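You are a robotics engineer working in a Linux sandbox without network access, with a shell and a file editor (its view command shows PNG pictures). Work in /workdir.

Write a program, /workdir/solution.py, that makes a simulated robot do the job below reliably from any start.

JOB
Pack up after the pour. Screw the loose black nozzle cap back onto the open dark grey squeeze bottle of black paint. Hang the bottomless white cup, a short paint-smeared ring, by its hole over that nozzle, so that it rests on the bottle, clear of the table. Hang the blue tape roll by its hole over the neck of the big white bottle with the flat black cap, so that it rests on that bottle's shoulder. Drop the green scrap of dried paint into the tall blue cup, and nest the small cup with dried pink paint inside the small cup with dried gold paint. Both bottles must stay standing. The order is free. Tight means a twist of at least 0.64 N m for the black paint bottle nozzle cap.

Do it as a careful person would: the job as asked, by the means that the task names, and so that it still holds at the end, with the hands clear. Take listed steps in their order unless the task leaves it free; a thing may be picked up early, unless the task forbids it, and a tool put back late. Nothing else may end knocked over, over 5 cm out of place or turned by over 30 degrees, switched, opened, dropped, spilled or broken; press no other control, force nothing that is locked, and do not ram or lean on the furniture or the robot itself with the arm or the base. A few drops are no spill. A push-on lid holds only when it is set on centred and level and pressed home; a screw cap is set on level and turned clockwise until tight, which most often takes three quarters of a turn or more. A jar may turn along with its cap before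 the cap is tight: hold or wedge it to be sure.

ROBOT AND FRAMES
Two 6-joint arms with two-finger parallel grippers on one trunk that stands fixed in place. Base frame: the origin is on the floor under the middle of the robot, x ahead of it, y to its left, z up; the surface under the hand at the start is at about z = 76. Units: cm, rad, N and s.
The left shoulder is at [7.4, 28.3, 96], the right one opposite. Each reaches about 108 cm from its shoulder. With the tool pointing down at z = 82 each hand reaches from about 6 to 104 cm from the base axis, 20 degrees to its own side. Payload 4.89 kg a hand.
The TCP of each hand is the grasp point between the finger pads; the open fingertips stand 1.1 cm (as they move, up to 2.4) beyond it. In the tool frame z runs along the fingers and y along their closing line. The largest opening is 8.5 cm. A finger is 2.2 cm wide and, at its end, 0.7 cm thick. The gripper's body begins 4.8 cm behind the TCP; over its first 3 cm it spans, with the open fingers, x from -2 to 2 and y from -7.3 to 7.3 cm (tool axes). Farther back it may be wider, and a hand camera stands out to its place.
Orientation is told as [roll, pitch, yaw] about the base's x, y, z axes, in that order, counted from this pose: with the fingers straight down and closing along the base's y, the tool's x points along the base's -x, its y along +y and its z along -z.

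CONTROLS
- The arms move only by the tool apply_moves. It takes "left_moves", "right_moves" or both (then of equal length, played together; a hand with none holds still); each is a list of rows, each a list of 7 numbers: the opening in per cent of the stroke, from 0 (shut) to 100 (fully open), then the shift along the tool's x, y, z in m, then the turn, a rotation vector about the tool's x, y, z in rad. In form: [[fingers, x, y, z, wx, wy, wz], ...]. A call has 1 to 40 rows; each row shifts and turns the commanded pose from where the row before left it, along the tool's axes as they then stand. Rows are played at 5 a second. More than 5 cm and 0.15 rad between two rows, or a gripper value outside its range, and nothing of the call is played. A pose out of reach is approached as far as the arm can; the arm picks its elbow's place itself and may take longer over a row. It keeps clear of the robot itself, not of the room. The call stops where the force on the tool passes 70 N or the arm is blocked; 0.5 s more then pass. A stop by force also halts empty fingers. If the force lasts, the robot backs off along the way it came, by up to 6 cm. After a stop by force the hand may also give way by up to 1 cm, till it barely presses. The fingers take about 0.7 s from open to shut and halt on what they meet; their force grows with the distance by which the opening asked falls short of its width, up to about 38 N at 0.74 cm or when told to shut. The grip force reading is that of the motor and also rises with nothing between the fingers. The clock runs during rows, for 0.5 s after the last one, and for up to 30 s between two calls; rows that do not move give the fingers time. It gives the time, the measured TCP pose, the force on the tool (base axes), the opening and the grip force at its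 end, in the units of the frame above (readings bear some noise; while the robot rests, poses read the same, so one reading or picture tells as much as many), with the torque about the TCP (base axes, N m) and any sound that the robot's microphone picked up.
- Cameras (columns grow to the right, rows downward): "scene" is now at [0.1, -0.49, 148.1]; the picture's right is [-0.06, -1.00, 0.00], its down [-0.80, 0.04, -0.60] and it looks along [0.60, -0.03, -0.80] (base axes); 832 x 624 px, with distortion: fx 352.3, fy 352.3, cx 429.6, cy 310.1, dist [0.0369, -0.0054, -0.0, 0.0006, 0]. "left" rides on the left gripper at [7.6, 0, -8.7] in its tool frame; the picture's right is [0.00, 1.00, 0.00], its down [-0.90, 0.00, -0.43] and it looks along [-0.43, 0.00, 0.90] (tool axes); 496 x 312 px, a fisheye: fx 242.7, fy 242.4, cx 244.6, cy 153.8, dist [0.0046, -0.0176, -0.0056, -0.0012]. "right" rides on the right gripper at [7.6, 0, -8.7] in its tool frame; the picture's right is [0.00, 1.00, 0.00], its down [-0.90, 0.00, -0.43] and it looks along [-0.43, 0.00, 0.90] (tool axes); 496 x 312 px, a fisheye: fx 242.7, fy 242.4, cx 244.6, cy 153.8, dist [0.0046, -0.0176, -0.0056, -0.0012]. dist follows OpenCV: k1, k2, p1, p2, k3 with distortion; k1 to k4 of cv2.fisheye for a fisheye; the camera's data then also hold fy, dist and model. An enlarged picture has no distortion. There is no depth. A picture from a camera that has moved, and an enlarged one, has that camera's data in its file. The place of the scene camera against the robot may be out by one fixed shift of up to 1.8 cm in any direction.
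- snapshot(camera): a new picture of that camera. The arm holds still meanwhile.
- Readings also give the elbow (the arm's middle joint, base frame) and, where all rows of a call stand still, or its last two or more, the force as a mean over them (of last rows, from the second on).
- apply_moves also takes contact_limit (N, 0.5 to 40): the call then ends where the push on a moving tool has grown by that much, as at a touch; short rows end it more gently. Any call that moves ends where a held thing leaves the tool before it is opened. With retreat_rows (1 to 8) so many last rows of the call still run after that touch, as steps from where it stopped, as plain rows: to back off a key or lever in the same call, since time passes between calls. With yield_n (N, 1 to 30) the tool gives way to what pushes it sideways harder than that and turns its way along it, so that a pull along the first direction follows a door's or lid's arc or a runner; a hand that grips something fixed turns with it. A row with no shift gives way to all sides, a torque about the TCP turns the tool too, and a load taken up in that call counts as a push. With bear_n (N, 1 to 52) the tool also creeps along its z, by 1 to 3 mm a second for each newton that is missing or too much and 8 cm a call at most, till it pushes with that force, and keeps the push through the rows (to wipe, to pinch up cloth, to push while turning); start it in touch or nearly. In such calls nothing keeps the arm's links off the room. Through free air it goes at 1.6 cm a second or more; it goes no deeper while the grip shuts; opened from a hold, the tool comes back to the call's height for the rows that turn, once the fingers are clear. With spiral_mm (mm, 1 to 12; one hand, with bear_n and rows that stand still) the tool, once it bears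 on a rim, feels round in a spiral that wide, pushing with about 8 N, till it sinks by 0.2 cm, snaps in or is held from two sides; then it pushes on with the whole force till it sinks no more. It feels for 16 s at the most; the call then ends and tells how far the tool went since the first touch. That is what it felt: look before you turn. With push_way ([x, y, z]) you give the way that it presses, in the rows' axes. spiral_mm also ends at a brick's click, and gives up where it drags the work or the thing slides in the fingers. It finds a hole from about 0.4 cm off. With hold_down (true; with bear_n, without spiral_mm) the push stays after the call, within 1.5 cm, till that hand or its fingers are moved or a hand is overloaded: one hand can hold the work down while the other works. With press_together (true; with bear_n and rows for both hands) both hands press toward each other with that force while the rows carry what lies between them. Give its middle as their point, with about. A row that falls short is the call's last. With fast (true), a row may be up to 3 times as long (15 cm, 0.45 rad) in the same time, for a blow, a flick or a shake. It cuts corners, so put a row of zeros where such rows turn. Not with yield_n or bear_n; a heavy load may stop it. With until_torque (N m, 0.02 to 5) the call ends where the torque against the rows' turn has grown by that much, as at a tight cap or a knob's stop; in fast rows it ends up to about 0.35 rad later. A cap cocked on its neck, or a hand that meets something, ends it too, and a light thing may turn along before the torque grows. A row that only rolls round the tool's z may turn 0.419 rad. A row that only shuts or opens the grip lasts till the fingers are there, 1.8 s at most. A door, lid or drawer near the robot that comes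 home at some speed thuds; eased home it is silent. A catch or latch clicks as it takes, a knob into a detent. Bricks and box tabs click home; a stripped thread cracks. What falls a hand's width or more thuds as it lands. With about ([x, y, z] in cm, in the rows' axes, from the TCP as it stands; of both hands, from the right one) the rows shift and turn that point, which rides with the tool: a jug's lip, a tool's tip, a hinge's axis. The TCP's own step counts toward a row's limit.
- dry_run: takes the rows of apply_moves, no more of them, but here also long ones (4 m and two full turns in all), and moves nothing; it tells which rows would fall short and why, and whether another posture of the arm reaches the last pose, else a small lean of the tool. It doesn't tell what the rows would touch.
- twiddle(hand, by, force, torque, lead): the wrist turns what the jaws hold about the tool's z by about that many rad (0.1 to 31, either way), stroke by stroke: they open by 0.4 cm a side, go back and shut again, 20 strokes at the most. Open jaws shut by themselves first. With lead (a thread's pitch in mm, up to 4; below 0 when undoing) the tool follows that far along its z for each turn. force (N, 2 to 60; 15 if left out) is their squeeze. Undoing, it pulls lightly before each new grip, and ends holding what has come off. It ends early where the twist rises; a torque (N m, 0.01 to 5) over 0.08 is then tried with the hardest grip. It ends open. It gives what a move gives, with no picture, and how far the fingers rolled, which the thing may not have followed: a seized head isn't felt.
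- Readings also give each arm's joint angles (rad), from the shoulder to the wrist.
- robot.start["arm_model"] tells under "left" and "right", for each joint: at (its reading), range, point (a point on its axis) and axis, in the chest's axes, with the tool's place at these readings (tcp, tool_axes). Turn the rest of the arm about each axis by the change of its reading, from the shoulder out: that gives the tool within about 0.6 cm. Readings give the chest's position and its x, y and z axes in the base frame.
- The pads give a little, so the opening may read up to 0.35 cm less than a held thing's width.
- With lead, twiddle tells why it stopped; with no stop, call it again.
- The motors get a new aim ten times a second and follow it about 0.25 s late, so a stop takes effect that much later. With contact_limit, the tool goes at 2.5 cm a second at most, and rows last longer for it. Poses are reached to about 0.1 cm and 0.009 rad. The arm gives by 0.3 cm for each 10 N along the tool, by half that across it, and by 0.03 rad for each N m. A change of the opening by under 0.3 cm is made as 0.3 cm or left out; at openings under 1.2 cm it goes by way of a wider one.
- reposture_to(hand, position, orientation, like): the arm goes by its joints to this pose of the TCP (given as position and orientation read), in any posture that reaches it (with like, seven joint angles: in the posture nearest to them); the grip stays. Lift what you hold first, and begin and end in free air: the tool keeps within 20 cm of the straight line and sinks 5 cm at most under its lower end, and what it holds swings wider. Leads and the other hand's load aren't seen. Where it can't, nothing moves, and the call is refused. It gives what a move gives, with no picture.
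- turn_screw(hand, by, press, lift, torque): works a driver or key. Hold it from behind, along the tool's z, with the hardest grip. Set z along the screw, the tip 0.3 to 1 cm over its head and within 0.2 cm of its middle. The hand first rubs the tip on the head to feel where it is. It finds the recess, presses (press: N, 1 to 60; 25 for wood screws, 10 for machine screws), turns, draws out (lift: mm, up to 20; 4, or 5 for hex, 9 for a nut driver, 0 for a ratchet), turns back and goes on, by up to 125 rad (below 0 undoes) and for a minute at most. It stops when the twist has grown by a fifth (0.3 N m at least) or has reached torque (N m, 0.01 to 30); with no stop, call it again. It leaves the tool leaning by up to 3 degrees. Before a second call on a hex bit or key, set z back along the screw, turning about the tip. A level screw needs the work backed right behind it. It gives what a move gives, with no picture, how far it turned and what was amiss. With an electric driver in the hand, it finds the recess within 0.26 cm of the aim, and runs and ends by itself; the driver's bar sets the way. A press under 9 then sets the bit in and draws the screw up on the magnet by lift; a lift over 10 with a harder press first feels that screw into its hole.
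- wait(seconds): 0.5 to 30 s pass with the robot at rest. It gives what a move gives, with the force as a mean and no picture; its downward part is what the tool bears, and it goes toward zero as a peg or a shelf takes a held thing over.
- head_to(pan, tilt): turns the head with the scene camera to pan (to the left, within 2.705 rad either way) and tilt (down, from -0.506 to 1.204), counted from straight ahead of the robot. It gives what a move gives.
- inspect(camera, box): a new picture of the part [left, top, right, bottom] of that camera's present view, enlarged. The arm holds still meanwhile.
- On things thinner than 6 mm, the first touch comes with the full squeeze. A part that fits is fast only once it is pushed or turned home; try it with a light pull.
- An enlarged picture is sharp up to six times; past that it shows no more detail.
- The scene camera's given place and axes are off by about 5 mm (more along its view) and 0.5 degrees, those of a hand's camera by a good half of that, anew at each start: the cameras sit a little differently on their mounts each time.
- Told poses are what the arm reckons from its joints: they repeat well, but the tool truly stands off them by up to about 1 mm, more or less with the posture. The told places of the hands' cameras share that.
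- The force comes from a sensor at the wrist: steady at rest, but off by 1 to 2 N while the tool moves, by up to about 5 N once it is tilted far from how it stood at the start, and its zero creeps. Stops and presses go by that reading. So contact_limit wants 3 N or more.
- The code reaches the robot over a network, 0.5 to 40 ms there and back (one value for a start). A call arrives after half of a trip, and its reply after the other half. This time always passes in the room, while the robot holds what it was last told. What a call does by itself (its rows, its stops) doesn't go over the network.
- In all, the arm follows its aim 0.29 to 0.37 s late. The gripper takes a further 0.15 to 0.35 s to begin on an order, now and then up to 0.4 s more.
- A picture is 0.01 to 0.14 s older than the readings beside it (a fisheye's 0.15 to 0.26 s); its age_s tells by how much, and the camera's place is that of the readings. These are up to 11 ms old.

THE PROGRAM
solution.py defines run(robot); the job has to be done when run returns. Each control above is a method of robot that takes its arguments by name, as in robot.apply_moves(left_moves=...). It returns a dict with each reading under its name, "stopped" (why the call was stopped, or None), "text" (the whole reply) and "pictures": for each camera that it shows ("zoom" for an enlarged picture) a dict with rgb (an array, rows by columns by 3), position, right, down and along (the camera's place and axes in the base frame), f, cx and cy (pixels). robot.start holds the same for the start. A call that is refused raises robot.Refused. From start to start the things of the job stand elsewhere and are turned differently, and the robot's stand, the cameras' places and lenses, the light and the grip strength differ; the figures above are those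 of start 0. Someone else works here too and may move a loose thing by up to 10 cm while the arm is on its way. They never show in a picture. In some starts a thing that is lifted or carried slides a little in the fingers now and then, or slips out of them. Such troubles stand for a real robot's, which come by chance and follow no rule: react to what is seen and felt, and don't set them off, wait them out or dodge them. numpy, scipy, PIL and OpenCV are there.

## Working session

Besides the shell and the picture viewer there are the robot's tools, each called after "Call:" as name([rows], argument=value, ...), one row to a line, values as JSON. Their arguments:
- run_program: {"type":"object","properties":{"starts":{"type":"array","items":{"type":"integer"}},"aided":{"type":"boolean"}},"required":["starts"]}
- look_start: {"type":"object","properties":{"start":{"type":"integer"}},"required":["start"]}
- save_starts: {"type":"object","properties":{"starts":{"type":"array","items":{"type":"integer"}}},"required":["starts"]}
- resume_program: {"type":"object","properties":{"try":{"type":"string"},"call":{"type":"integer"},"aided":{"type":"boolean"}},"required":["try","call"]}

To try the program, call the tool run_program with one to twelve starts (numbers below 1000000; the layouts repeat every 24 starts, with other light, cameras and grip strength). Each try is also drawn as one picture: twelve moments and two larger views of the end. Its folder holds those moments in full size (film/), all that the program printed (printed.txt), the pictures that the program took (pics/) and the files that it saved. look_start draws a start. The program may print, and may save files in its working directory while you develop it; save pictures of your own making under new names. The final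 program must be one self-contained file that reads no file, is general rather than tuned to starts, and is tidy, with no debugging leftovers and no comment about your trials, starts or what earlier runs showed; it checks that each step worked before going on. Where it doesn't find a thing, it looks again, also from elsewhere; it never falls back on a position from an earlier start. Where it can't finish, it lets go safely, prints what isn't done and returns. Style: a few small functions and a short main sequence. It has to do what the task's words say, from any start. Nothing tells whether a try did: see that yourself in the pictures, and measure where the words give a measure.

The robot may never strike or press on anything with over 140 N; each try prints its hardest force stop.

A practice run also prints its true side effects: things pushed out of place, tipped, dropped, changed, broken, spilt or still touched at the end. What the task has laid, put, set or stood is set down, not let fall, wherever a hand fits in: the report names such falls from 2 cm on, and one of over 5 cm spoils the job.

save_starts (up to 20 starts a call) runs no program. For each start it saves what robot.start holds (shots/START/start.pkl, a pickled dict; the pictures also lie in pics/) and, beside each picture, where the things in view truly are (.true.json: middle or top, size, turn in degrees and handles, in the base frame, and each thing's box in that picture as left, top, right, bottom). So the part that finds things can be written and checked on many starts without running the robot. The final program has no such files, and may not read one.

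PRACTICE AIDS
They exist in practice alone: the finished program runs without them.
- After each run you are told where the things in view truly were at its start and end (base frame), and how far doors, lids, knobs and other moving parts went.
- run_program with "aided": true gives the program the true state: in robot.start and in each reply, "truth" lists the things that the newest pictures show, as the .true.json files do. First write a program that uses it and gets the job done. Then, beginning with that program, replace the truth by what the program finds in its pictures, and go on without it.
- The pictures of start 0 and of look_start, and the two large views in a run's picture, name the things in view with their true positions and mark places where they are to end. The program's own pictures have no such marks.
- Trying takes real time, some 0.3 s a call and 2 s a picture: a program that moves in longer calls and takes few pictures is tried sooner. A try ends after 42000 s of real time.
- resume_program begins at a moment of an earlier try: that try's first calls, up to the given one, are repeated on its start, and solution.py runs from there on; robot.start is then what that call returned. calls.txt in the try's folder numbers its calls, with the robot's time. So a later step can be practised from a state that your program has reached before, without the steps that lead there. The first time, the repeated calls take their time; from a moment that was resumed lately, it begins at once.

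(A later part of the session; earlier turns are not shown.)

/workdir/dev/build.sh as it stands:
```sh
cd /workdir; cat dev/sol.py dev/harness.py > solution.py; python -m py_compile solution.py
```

```bash
cd /workdir && cat -n dev/sol.py | sed -n 420,900p
```

```text
   420	        rows = self.rows(hand, between([self.pose(hand), *poses], step))
   421	        for i in range(0, len(rows), 40):
   422	            stop = self.call('apply_moves', **{hand + '_moves': rows[i:i + 40]}, **({'contact_limit': touch} if touch else {}))['stopped']
   423	            if stop and touch and 'as much as was asked' in stop:
   424	                return False
   425	            if stop:
   426	                raise Trouble(stop)
   427	        if np.linalg.norm((self.pose(hand) - poses[-1])[:3]) > 2:
   428	            raise Trouble(f'the {hand} hand fell short')
   429	        return True
   430	
   431	    def fingers(self, hand, opening):
   432	        self.opening[hand] = min(opening, 8.5)
   433	        self.call('apply_moves', **{hand + '_moves': self.rows(hand, np.array([self.pose(hand)] * 3))})
   434	
   435	    def reaches(self, hand, poses):
   436	        rows = self.rows(hand, between([self.pose(hand), *poses], 25, 0.8))
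   437	        return 'every row is in reach' in self.call('dry_run', **{hand + '_moves': rows[:40]})['text']
   438	
   439	    def gaps(self, points, spared=None, cups_tall=False):
   440	        """How far each point is from the box's wall and from the things, but for those at the spared place."""
   441	        gaps = np.maximum(np.abs(points[..., 0] - self.wall - 1.5) - 1.5, points[..., 2] - BOX_TOP)
   442	        for kind, pose in self.things.items():
   443	            if spared is None or np.linalg.norm(pose[:2] - spared[:2]) > 2.5:
   444	                body = surface(kind, pose)
   445	                radius = np.linalg.norm(body[..., :2] - pose[:2], axis=-1).max()
   446	                top = np.inf if cups_tall and kind in ('blue', 'gold', 'pink') else body[..., 2].max()
   447	                beside = np.hypot(points[..., 0] - pose[0], points[..., 1] - pose[1]) - radius
   448	                gaps = np.minimum(gaps, np.maximum(beside, points[..., 2] - top))
   449	        return gaps
   450	
   451	    def room(self, hand, poses, opening, spared=None):
   452	        """For each pose, the smallest gap that the hand, its load and the arm leave."""
   453	        points = np.vstack(hand_blocks(opening))
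   454	        if hand in self.loads:
   455	            points = np.vstack([points, surface(*self.loads[hand])[::2].reshape(-1, 3)])
   456	        gaps = self.gaps(poses[:, None, :3] + points @ axes_of(poses).transpose(0, 2, 1), spared)
   457	        return np.minimum(gaps.min(1), self.gaps(arm_shape(hand, poses)[1], spared).min(1) - 4.3)
   458	
   459	    def route(self, hand, goal):
   460	        """A short way to the goal that clears everything and carries no load over an open cup."""
   461	        start, routes = self.pose(hand), []
   462	        aside = np.r_[np.cross(unit((goal - start)[:3] * [1, 1, 0]), UP), 0, 0, 0]
   463	        for rise in (0, 4, 8, 13, 19, 26, 34):
   464	            height = max(start[2], goal[2]) + rise
   465	            for early, bow, late in ((0, 0, 1), (0.4, 0, 1), (0, 0, 0.6), (0, 13, 1), (0, -13, 1)):
   466	                tops = [start + share * (goal - start) for share in (early, 0.5, late)]
   467	                tops = [top + (height - top[2]) * LIFT + bow * aside * (i == 1) for i, top in enumerate(tops)]
   468	                way = between([start, *tops, goal], 3, 0.3)
   469	                cost = 20 * np.maximum(3 - self.room(hand, way, max(self.opening[hand], self.width(hand))), 0) ** 2
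   470	                cost += np.linalg.norm(np.diff(way[:, :3], axis=0, prepend=way[:1, :3]), axis=1) + 10 * arm_shape(hand, way)[2]
   471	                if hand in self.loads:
   472	                    cost += 2 * np.maximum(5 - self.gaps(way[:, :3], goal, cups_tall=True), 0)
   473	                routes.append((-cost.sum(), [*tops, goal]))
   474	        return best_of(routes)[1]
   475	
   476	    def travel(self, hand, goal):
   477	        self.move(hand, self.route(hand, goal))
   478	
   479	    def park(self, hand):
   480	        home = np.array([40, 52 * SIDE[hand], TABLE + 38, 0, 0, 0])
   481	        if np.linalg.norm(self.pose(hand) - home) > 1:
   482	            self.travel(hand, home)
   483	
   484	    def choose(self, hands, poses, costs, opening, spared, floor):
   485	        """The cheapest hand and pose that has room, also on the way in, and is in reach."""
   486	        options, body = [], np.vstack(hand_blocks(opening)[4:])
   487	        height = (poses[:, None, :3] + body @ axes_of(poses).transpose(0, 2, 1))[..., 2].min(1) - floor
   488	        for hand in hands:
   489	            heading, wrist, strain = arm_shape(hand, poses)
   490	            twist = (poses[:, 5] - heading + np.pi) % (2 * np.pi) - np.pi
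   491	            room = np.min([self.room(hand, backed(poses, back), opening, spared) for back in (0, 3, 6, 10)] + [height + 1], 0)
   492	            total = costs + np.maximum(2 - room, 0) ** 2 + strain + 0.25 * twist ** 2 + 0.03 * np.abs(wrist[:, 0, 1] - 42 * SIDE[hand])
   493	            options += [(total[i], hand, np.r_[poses[i, :5], heading[i] + twist[i]]) for i in np.flatnonzero((room > -0.3) & (np.abs(twist) < 2.9))]
   494	        for _, hand, pose in sorted(options, key=lambda option: option[0])[:25]:
   495	            if self.reaches(hand, [*self.route(hand, backed(pose, 10)), pose]):
   496	                return hand, pose
   497	        raise Trouble('no hand has room or reach')
   498	
   499	
   500	# ---------------------------------------------------------------- finding
   501	
   502	def viewpoints(rig, into_box):
   503	    """Views of the table: from the head first, then from above with the hands."""
   504	    for hand in SIDE:
   505	        rig.park(hand)
   506	    yield rig.look('scene')
   507	    wall = min(rig.wall, 65)
   508	    for x, y in [(wall + 12, 10), (wall + 12, -10)] * into_box + [(wall - 6, 22), (wall - 6, -22), (wall - 20, 0)]:
   509	        hand = 'left' if y >= 0 else 'right'
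   510	        rig.travel(hand, np.array([x, y, TABLE + 34, 0, 0, 0]))
   511	        view = rig.look(hand)
   512	        rig.park(hand)
   513	        yield view
   514	
   515	
   516	def hunt(rig, view, kind, fallen):
   517	    """Score and pose of a thing wherever it may be."""
   518	    areas = [((12, -62), (rig.wall - 2, 62), TABLE)] if fallen or kind != 'ring' else []
   519	    if kind == 'ring':
   520	        areas.append(((rig.wall + 12, -30), (rig.wall + 52, 40), CANVAS))
   521	        areas += [((rig.wall + 3, -35), (rig.wall + 35, 45), TABLE + 0.5)] * fallen
   522	    return best_of(search(view, kind, low, high, rests(kind, level, fallen)) for low, high, level in areas)
   523	
   524	
   525	def survey(rig, wanted, fallen=False):
   526	    """Find the wanted things, and note which of the others have been moved."""
   527	    scores = dict.fromkeys(wanted, SEEN)
   528	    for kind in wanted:
   529	        rig.things.pop(kind, None)
   530	    for index, view in enumerate(viewpoints(rig, 'ring' in wanted)):
   531	        if index == 0:
   532	            rig.wall = box_front(view)
   533	        for kind in sorted(SHAPES, key=lambda kind: kind in wanted):
   534	            if kind in wanted:
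   535	                score, pose = hunt(rig, view, kind, fallen or index > 0)
   536	                if score > scores[kind]:
   537	                    scores[kind], rig.things[kind] = score, pose
   538	            elif kind in rig.things and index == 0 and track(view, kind, rig.things[kind], 1)[0] < SEEN / 2:
   539	                score, pose = track(view, kind, rig.things[kind], 11)
   540	                if score > SURE:
   541	                    rig.things[kind] = pose
   542	            if kind in rig.things:
   543	                view.hide_thing(kind, rig.things[kind])
   544	        if min(scores.values()) > SURE:
   545	            return
   546	
   547	
   548	def adjust(rig, sightings):
   549	    """Fit the cameras' errors and the things' places to all the rays along which things were seen."""
   550	    kinds, cameras = sorted({kind for _, _, kind, _ in sightings}), list(rig.errors)
   551	    old = np.array([rig.errors[camera] for camera in cameras])
   552	    likely = np.array([[1.2] * 3 + [0.01] * 3] + [[0.25, 0.25, 0.4] + [0.006] * 3] * 2)
   553	
   554	    def misses(values):
   555	        changes, places, out = values[:18].reshape(3, 6), values[18:].reshape(-1, 2), []
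   556	        for camera, view, kind, pose in sightings:
   557	            change = changes[cameras.index(camera)]
   558	            ray = (np.r_[places[kinds.index(kind)], pose[2]] - view.place) @ view.axes - change[:3]
   559	            out.append(np.cross(ray - np.cross(change[3:], ray), unit((pose[:3] - view.place) @ view.axes)) / 0.08)
   560	        return np.r_[np.ravel(out), ((old + changes) / likely).ravel()]
   561	
   562	    start = np.r_[np.zeros(18), np.ravel([rig.things[kind][:2] for kind in kinds])]
   563	    values = least_squares(misses, least_squares(misses, start, loss='soft_l1').x, loss='cauchy', f_scale=2).x
   564	    rig.errors = dict(zip(cameras, old + values[:18].reshape(3, 6)))
   565	    for kind, place in zip(kinds, values[18:].reshape(-1, 2)):
   566	        rig.things[kind][:2] = place
   567	
   568	
   569	def calibrate(rig):
   570	    """Look at the same things from several sides, to learn how each camera truly sits."""
   571	    views, (x, y) = [('scene', rig.look('scene'))], np.mean([rig.things[kind][:2] for kind in ('black',)], 0)
   572	    for hand in SIDE:
   573	        for back, yaw in ((0, -np.pi / 2), (14, 0), (0, np.pi / 2)):
   574	            rig.travel(hand, np.array([x - back, y, TABLE + 28, 0, 0, yaw]))
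   575	            views.append((hand, rig.look(hand)))
   576	        rig.park(hand)
   577	    for radius in (5, 0.5):
   578	        sightings = []
   579	        for camera, view in views:
   580	            view.correct(rig.errors[camera])
   581	            for kind, pose in rig.things.items():
   582	                score, found = track(view, kind, pose, radius)
   583	                if score > (SURE + SEEN) / 2:
   584	                    sightings.append((camera, view, kind, found))
   585	        adjust(rig, sightings)
   586	
   587	
   588	# ---------------------------------------------------------------- handling
   589	
   590	def pitch_to_right(axes):
   591	    """The pitch at which a hand holds upright what has these axes in it."""
   592	    return np.arctan2(axes[..., 0], -axes[..., 2])
   593	
   594	
   595	def grasps(kind, pose, pitches):
   596	    """Poses in which a hand can take the thing, and what speaks against each."""
   597	    grip, axis = GRIPS[kind], np.cross(pose[3:], UP) if kind == 'scrap' else pose[3:]
   598	    first = np.arctan2(axis[1], axis[0]) if abs(axis[2]) < 0.98 else 0
   599	    poses = np.array([(0, 0, 0, 0, pitch, first + yaw) for pitch in np.radians(pitches) for yaw in np.radians(range(0, 360, 15))])
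   600	    axes = axes_of(poses)
   601	    poses[:, :3] = pose[:3] + grip.along * pose[3:] - axes @ [0, grip.aside, tips(grip.width) - grip.depth]
   602	    lowest = (poses[:, None, :3] + hand_blocks(grip.width)[0] @ axes.transpose(0, 2, 1))[..., 2].min(1)
   603	    poses[:, 2] += np.maximum(surface(kind, pose)[..., 2].min() + 0.15 - lowest, 0)
   604	    pitch = poses[:, 4] if kind in ('scrap', 'black') else pitch_to_right(axis @ axes)
   605	    return poses, 30 * (axes[..., 1] @ axis) ** 2 + {'ring': 1.5, 'black': 0}.get(kind, 4) * np.abs(pitch)
   606	
   607	
   608	def approach(rig, kind, hands, pitches=(-45, -37, -30, -22, -15, 0, 15, 30, 45)):
   609	    """Bring an open hand round a thing, looking again on the way in; tells which hand."""
   610	    for _ in range(5):
   611	        pose = rig.things[kind]
   612	        floor = TABLE if kind == 'black' else surface(kind, pose)[..., 2].min()
   613	        hand, grasp = rig.choose(hands, *grasps(kind, pose, pitches), GRIPS[kind].wide, pose, floor)
   614	        for other in set(hands) - {hand}:
   615	            rig.park(other)
   616	        rig.opening[hand] = GRIPS[kind].wide
   617	        rig.travel(hand, backed(grasp, 10))
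   618	        for back in (4, 0, 0):
   619	            view = rig.look(hand)
   620	            score, seen = track(view, kind, rig.things[kind], 1)
   621	            if score < SURE:
   622	                score, seen = best_of([(score, seen), track(view, kind, pose, 11, rests(kind, floor))])
   623	            score, seen = loosen(view, kind, (score, seen))
   624	            if score < SEEN:
   625	                break
   626	            shift, turned = seen[:3] - rig.things[kind][:3], abs(seen[3:] @ pose[3:]) < 0.97
   627	            rig.things[kind], grasp = seen, grasp + np.r_[shift, 0, 0, 0]
   628	            if turned or np.linalg.norm(shift) > (1.2 if back else 0.7) or not rig.move(hand, [backed(grasp, back)], 4, 0.5):
   629	                break
   630	        else:
   631	            return hand
   632	        rig.move(hand, [backed(rig.pose(hand), max(10 - (grasp - rig.pose(hand))[:3] @ axes_of(grasp)[:, 2], 0))])
   633	        if score < SEEN:
   634	            raise Trouble(f'lost sight of the {kind}')
   635	    raise Trouble(f'could not get round the {kind}')
   636	
   637	
   638	def pick(rig, kind):
   639	    """Take a thing and lift it; tells in which hand."""
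   640	    hand = approach(rig, kind, list(SIDE))
   641	    rig.fingers(hand, GRIPS[kind].tight)
   642	    rig.loads[hand] = kind, to_hand(rig.pose(hand), rig.things.pop(kind))
   643	    if not holds(rig, hand):
   644	        raise Trouble(f'the fingers missed the {kind}')
   645	    rig.move(hand, [rig.pose(hand) + 6 * LIFT], step=2)
   646	    return hand
   647	
   648	
   649	def holds(rig, hand):
   650	    return hand in rig.loads and rig.width(hand) > max(rig.opening[hand] + 0.07, 0.5)
   651	
   652	
   653	def see_load(rig, hand):
   654	    """Measure how the load sits in the fingers; returns the view with the load left out."""
   655	    view, (kind, held), axes = rig.look(hand), rig.loads[hand], axes_of(rig.pose(hand)).T
   656	    pose = to_world(rig.pose(hand), held)
   657	    if kind == 'scrap':
   658	        score, pose = track(view, kind, pose, 1)
   659	    else:
   660	        spread = np.block([[axes * [[0.5], [0.1], [0.5]], 0 * axes], [0 * axes, axes * [[0.03], [0.15], [0.03]]]])
   661	        score, pose = best_of(view.refine(kind, pose, size * spread) for size in (0.3, 1, 1.5))
   662	    if score < SEEN:
   663	        raise Trouble(f'the {kind} is not seen in the fingers')
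   664	    rig.loads[hand] = kind, to_hand(rig.pose(hand), pose)
   665	    view.hide_thing(kind, pose)
   666	    return view
   667	
   668	
   669	def placings(rig, hand, middle, yaws):
   670	    """Poses of the hand that bring its load's middle there, as upright as the hand can hold it."""
   671	    kind, held = rig.loads[hand]
   672	    pitch = 0 if kind == 'scrap' else np.clip(pitch_to_right(held[3:]), -0.8, 0.8)
   673	    poses = np.array([(0, 0, 0, 0, pitch, yaw) for yaw in yaws])
   674	    poses[:, :3] = middle - axes_of(poses) @ held[:3]
   675	    return poses
   676	
   677	
   678	def let_go(rig, hand, opening):
   679	    kind, held = rig.loads.pop(hand)
   680	    rig.things[kind] = to_world(rig.pose(hand), held)
   681	    rig.fingers(hand, opening)
   682	    rig.move(hand, [rig.pose(hand) + 8 * LIFT], step=2)
   683	
   684	
   685	def deliver(rig, hand):
   686	    """Set the load on or into the thing where it belongs."""
   687	    kind = rig.loads[hand][0]
   688	    goal = GOALS[kind]
   689	    for _ in range(5):
   690	        base = rig.things[goal.base]
   691	        poses = placings(rig, hand, np.r_[base[:2], TABLE + goal.height], np.radians(range(0, 360, 15)))
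   692	        pose = rig.choose([hand], poses, 0 * poses[:, 0], goal.release, base, TABLE)[1]
   693	        rig.travel(hand, pose + 8 * LIFT + goal.ahead * np.array([np.cos(pose[5]), np.sin(pose[5]), 0, 0, 0, 0]))
   694	        view = see_load(rig, hand)
   695	        score, seen = best_of(track(view, goal.base, base, radius) for radius in (1, 11))
   696	        if score < SEEN:
   697	            raise Trouble(f'lost sight of the {goal.base}')
   698	        rig.things[goal.base] = seen
   699	        if np.linalg.norm(seen[:2] - base[:2]) > 1.5:
   700	            continue
   701	        pose = placings(rig, hand, np.r_[seen[:2], TABLE + goal.height], [pose[5]])[0]
   702	        rig.move(hand, [pose + 7 * LIFT], step=2)
   703	        if rig.move(hand, [pose + 1.6 * LIFT], 3, 0.5):
   704	            rig.move(hand, [pose], 3, 0.3)
   705	        if rig.pose(hand)[2] < pose[2] + goal.play:
   706	            return let_go(rig, hand, goal.release)
   707	        rig.move(hand, [pose + 8 * LIFT], step=2)
   708	    raise Trouble(f'the {kind} would not go down')
   709	
   710	
   711	def put_down(rig, hand):
   712	    """Set the load on a free patch of the table, as upright as the hand can turn it."""
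   713	    kind, held = rig.loads[hand]
   714	    spots = np.array([(x, y, 0) for x in rig.wall - np.array([26, 21, 16, 11]) for y in range(-40, 41, 4)])
   715	    spots = spots[np.abs(spots[:, 1] - rig.things['black'][1]) < 32]
   716	    costs = 0.03 * np.linalg.norm(spots[:, :2] - rig.pose(hand)[:2], axis=1) - np.minimum(rig.gaps(spots), 10)
   717	    poses = np.vstack([placings(rig, hand, spot, np.radians(range(0, 360, 30))) for spot in spots[np.argsort(costs)[:8]]])
   718	    poses[:, 2] += TABLE - surface(kind, to_world(poses[0], held))[..., 2].min()
   719	    pose = rig.choose([hand], poses, np.repeat(np.sort(costs)[:8], 12), GOALS[kind].release, None, TABLE)[1]
   720	    rig.travel(hand, pose + 5 * LIFT)
   721	    rig.move(hand, [pose], 3, 0.4)
   722	    let_go(rig, hand, GOALS[kind].release)
   723	
   724	
   725	def free_hands(rig):
   726	    """After trouble: set down what is still held, open the hands and draw them back."""
   727	    rig.call('wait', seconds=1.5)
   728	    for hand in sorted(SIDE, key=lambda hand: -rig.pose(hand)[2]):
   729	        try:
   730	            if holds(rig, hand):
   731	                rig.move(hand, [rig.pose(hand) + 4 * LIFT], step=2)
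   732	                put_down(rig, hand)
   733	        except Trouble as trouble:
   734	            print(f'Could not set the load down: {trouble}.')
   735	        rig.loads.pop(hand, None)
   736	        if rig.pose(hand)[2] < TABLE + 33:
   737	            rig.fingers(hand, rig.width(hand) + 2)
   738	            rig.move(hand, [backed(rig.pose(hand), 8)], 5, 0.5)
   739	        rig.park(hand)
   740	
   741	
   742	def arrived(rig, kind):
   743	    """Look whether a thing is where it belongs; if it sits askew there, note how."""
   744	    goal = GOALS[kind]
   745	    middle = np.r_[rig.things[goal.base][:2], TABLE + goal.height]
   746	    hand = min(SIDE, key=lambda hand: np.linalg.norm(rig.pose(hand)[:2] - middle[:2]))
   747	    rig.opening[hand] = 8.5
   748	    rig.travel(hand, np.r_[middle + [goal.ahead, 0, 11], 0, 0, 0])
   749	    view = rig.look(hand)
   750	    rig.things.pop(kind, None)
   751	    if kind == 'scrap':
   752	        return search_scrap(view, middle[:2], middle[:2], TABLE + 1.2)[0] > SEEN / 2
   753	    askew = [(0, 0, middle[2] + rise, *axis) for rise in (0.7, 2, 3.3) for axis in leaning((0, 20, 40, 60))]
   754	    score, pose = best_of(loosen(view, kind, track(view, kind, np.r_[middle, UP], 2, others)) for others in ((), askew))
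   755	    if score < SEEN * 0.7:
   756	        return False
   757	    rig.things[kind] = pose
   758	    return np.linalg.norm(pose[:3] - middle) < goal.play + 0.2 and pose[5] > np.cos(goal.play / 3.5)
   759	
   760	
   761	def bring(rig, kind):
   762	    """Take a thing to where it belongs, over again after a slip; tells whether it is there."""
   763	    for attempt in range(6):
   764	        try:
   765	            if attempt == 0 or kind not in rig.things:
   766	                survey(rig, [kind], fallen=attempt > 0)
   767	            if kind not in rig.things or GOALS[kind].base not in rig.things:
   768	                return False
   769	            hand = pick(rig, kind)
   770	            if kind != 'scrap' and abs(pitch_to_right(rig.loads[hand][1][3:])) > 0.82:
   771	                put_down(rig, hand)
   772	            else:
   773	                deliver(rig, hand)
   774	        except Trouble as trouble:
   775	            print(f'Trouble with the {kind}: {trouble}.')
   776	            free_hands(rig)
   777	        if arrived(rig, kind):
   778	            return True
   779	    return False
   780	
   781	
   782	def tighten(rig):
   783	    """Hold the black bottle with one hand and turn its cap with the other; tells whether it came tight."""
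   784	    rig.park('right'), rig.park('left')
   785	    holder = approach(rig, 'black', ['right'], (-65, -55))
   786	    rig.fingers(holder, GRIPS['black'].tight)
   787	    hand = approach(rig, 'cap', ['left'], (0,))
   788	    tight = 'torque asked for' in rig.call('twiddle', hand=hand, by=12, force=20, torque=0.85, lead=3)['text']
   789	    rig.fingers(hand, 7.5)
   790	    rig.move(hand, [rig.pose(hand) + 10 * LIFT], step=2)
   791	    rig.park(hand)
   792	    rig.fingers(holder, 8.5)
   793	    rig.move(holder, [backed(rig.pose(holder), 10)], step=2)
   794	    rig.park(holder)
   795	    return tight and arrived(rig, 'cap')
   796	
   797	
   798	def run(robot):
   799	    rig, undone = Rig(robot), []
   800	    rig.call('head_to', pan=0, tilt=0.9)
   801	    survey(rig, [kind for kind in SHAPES if kind not in ('ring', 'scrap')])
   802	    calibrate(rig)
   803	    if not (bring(rig, 'cap') and tighten(rig)):
   804	        undone.append('cap')
   805	    undone += [kind for kind in ('scrap', 'pink', 'tape', 'ring') if not bring(rig, kind)]
   806	    for hand in SIDE:
   807	        rig.park(hand)
   808	    print('Not done: ' + ', '.join(undone) if undone else 'All done.')
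```

```bash
cd /workdir && cat dev/harness.py; ls runs | tail -20; df -h . | tail -1
```

```text
# ======== practice harness (not part of the final program) ========
import sys, time, pickle, functools, traceback
_LOG = open('log.txt', 'w', buffering=1); _DEPTH = [0]; _T = {}; _CALLS = [0]; _RIG = []
_N = {'black':'black paint bottle','ring':'bottomless plastic cup','tape':'masking tape','white':'bottle of titanium white acrylic','scrap':'dried paint skin','blue':'blue rinsing cup','pink':'used cup with dried pink paint','gold':'used cup with dried gold paint','cap':'black paint bottle nozzle cap'}
def _f(x):
    if isinstance(x, (Rig, View)): return ''
    if isinstance(x, np.ndarray): return '[' + ' '.join(f'{a:.2f}' for a in x.ravel()) + ']' if x.size <= 8 else f'<{x.shape}>'
    if isinstance(x, (tuple, list)): return '(' + ','.join(_f(a) for a in x[:8]) + ')'
    if isinstance(x, (float, np.floating)): return f'{x:.2f}'
    return str(x)
def _say(*a): print('  ' * _DEPTH[0] + ' '.join(str(b) for b in a), file=_LOG)
def _err(kind, pose):
    t = _T.get(_N.get(kind))
    if t is None or pose is None: return ''
    d = pose[:3] - t['centre']; return f"ERR {_f(d)} tilt {np.degrees(np.arccos(np.clip(pose[5],-1,1))):.0f}/{t['tilt']}"
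def _trace(name, quiet=False):
    fn = globals()[name]
    @functools.wraps(fn)
    def g(*a, **k):
        if not quiet: _say(f'{name}', _f([b for b in a if not isinstance(b, (Rig, View))]), f"#{_CALLS[0]} t={_RIG[0].readings['time']:.0f}" if _RIG else '')
        _DEPTH[0] += not quiet
        try: r = fn(*a, **k)
        except Exception as e: _say('!!', name, repr(e)); raise
        finally: _DEPTH[0] -= not quiet
        if quiet: _say(name, a[1] if name != 'hunt' else a[2], _f(r), _err(a[1] if name != 'hunt' else a[2], r[1]))
        elif name == 'see_load': k_, h_ = a[0].loads[a[1]]; _say('  held', _f(h_), _err(k_, to_world(a[0].pose(a[1]), h_)))
        elif name == 'calibrate':
            for c, e in a[0].errors.items(): _say('  cam', c, _f(e[:3]), _f(np.degrees(e[3:])))
            for k_, p in a[0].things.items(): _say('  ', k_, _f(p[:3]), _err(k_, p))
        elif r is not None: _say('  ->', _f(r))
        return r
    globals()[name] = g
for _n in 'survey calibrate approach pick see_load deliver put_down free_hands arrived bring tighten let_go'.split(): _trace(_n)
for _n in 'hunt loosen'.split(): _trace(_n, True)
_track0 = track
def track(view, kind, pose, radius, others=()):
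    r = _track0(view, kind, pose, radius, others)
    if sys._getframe(1).f_code.co_name not in ('calibrate', 'survey'): _say('track', kind, radius, _f(r), _err(kind, r[1]))
    return r
_call0 = Rig.call
def _call(self, name, **a):
    if not _RIG: _RIG.append(self)
    r = _call0(self, name, **a); _CALLS[0] += 1
    for t in r.get('truth', []) or []: _T[t['name']] = t
    hand = a.get('hand') or ('left' if 'left_moves' in a else 'right')
    if name == 'snapshot':
        pickle.dump((r, dict(_T), {k: v for k, v in self.readings.items() if k not in ('pictures', 'truth')}, self.errors, self.things, self.loads, self.wall), open(f'c{_CALLS[0]:03d}_{a["camera"]}_{sys._getframe(2).f_code.co_name}.pkl', 'wb'))
    elif name == 'dry_run':
        if 'every row' not in r['text']: _say('dry', r['text'][:110].replace('\n', ' '))
    elif name in ('apply_moves', 'twiddle'):
        _say(f'#{_CALLS[0]}', sys._getframe(1).f_code.co_name, hand, _f(self.pose(hand)), 'w', self.width(hand), r[hand + '_gripper_force'], 'F', r[hand + '_wrist_force'], (r['stopped'] or '')[:60],
             *[l[:90] for l in r['text'].split('\n') if not l.startswith(('left', 'right', 'chest', 'head', 'time', 'stopped: the force on the tool ch'))])
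    return r
Rig.call = _call
_choose0 = Rig.choose
def _choose(self, *a):
    r = _choose0(self, *a); _say('choose', _f(r), 'room', _f(self.room(r[0], r[1][None], a[3], a[4])), 'wall', _f(self.wall)); return r
Rig.choose = _choose
_run0 = run
def run(robot):
    t0, c0 = time.time(), time.process_time()
    try: _run0(robot)
    except Exception: traceback.print_exc(file=_LOG); raise
    finally: _say('real', round(time.time() - t0), 'cpu', round(time.process_time() - c0), 'robot', _RIG[0].readings['time'])
010_start1
010_start2
010_start3
010_start4
010_start5
010_start6
011_start10
011_start11
011_start12
011_start13
011_start14
011_start15
011_start16
011_start17
011_start23
011_start7
011_start8
011_start9
012_start0
013_start0
/dev/vda        252G  2.8G   79G   4% /
```

```bash
cd /workdir && sh dev/build.sh && echo ok
```

```text
ok
```

Call:
run_program(starts=[0], aided=true)

```text
start 0: the program crashed; ended at 375 s after 272 calls; force stops 0; side effects: black bottle is still touched; picture: runs/014_start0/film.png
truly, at the start (base frame, cm): black paint bottle middle [40.0, 10.0, 86.4], turned -90.0 degrees; bottomless plastic cup middle [85.0, 10.0, 86.8], turned -90.0 degrees; masking tape middle [35.0, -27.0, 77.2], turned -90.0 degrees; bottle of titanium white acrylic middle [42.0, -10.0, 88.4], turned -90.0 degrees; dried paint skin middle [28.9, 21.9, 76.6], turned 0.0 degrees; blue rinsing cup middle [42.0, 25.0, 81.5], turned -90.0 degrees; used cup with dried pink paint middle [29.0, 2.0, 79.0], turned -90.0 degrees; used cup with dried gold paint middle [29.0, -12.0, 79.0], turned -90.0 degrees; titanium white acrylic cap middle [42.0, -10.0, 100.3], turned -90.0 degrees; black paint bottle nozzle cap middle [39.0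, 38.0, 78.3], turned -90.0 degrees
truly, at the end (base frame, cm): black paint bottle middle [41.1, 11.7, 86.4], turned -90.0 degrees; bottomless plastic cup middle [85.0, 10.0, 86.8], turned -90.0 degrees; masking tape middle [35.0, -27.0, 77.2], turned -90.0 degrees; bottle of titanium white acrylic middle [42.0, -10.0, 88.4], turned -90.0 degrees; dried paint skin middle [28.9, 21.9, 76.6], turned 0.0 degrees; blue rinsing cup middle [42.0, 25.0, 81.5], turned -90.0 degrees; used cup with dried pink paint middle [29.0, 2.0, 79.0], turned -90.0 degrees; black paint bottle nozzle cap middle [41.1, 11.8, 98.2], turned -133.0 degrees; titanium white acrylic cap middle [42.0, -10.0, 100.3], turned -90.0 degrees; cardboard splash box middle [84.7, 12.5, 87.1], turned -90.0 degrees
Traceback (most recent call last):
  File "solution.py", line 872, in run
    try: _run0(robot)
         ~~~~~^^^^^^^
  File "solution.py", line 803, in run
    if not (bring(rig, 'cap') and tighten(rig)):
                                  ~~~~~~~^^^^^
  File "solution.py", line 832, in g
    try: r = fn(*a, **k)
             ~~^^^^^^^^^
  File "solution.py", line 787, in tighten
    hand = approach(rig, 'cap', ['left'], (0,))
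  File "solution.py", line 832, in g
    try: r = fn(*a, **k)
             ~~^^^^^^^^^
  File "solution.py", line 635, in approach
    raise Trouble(f'could not get round the {kind}')
<run_path>.Trouble: could not get round the cap
```

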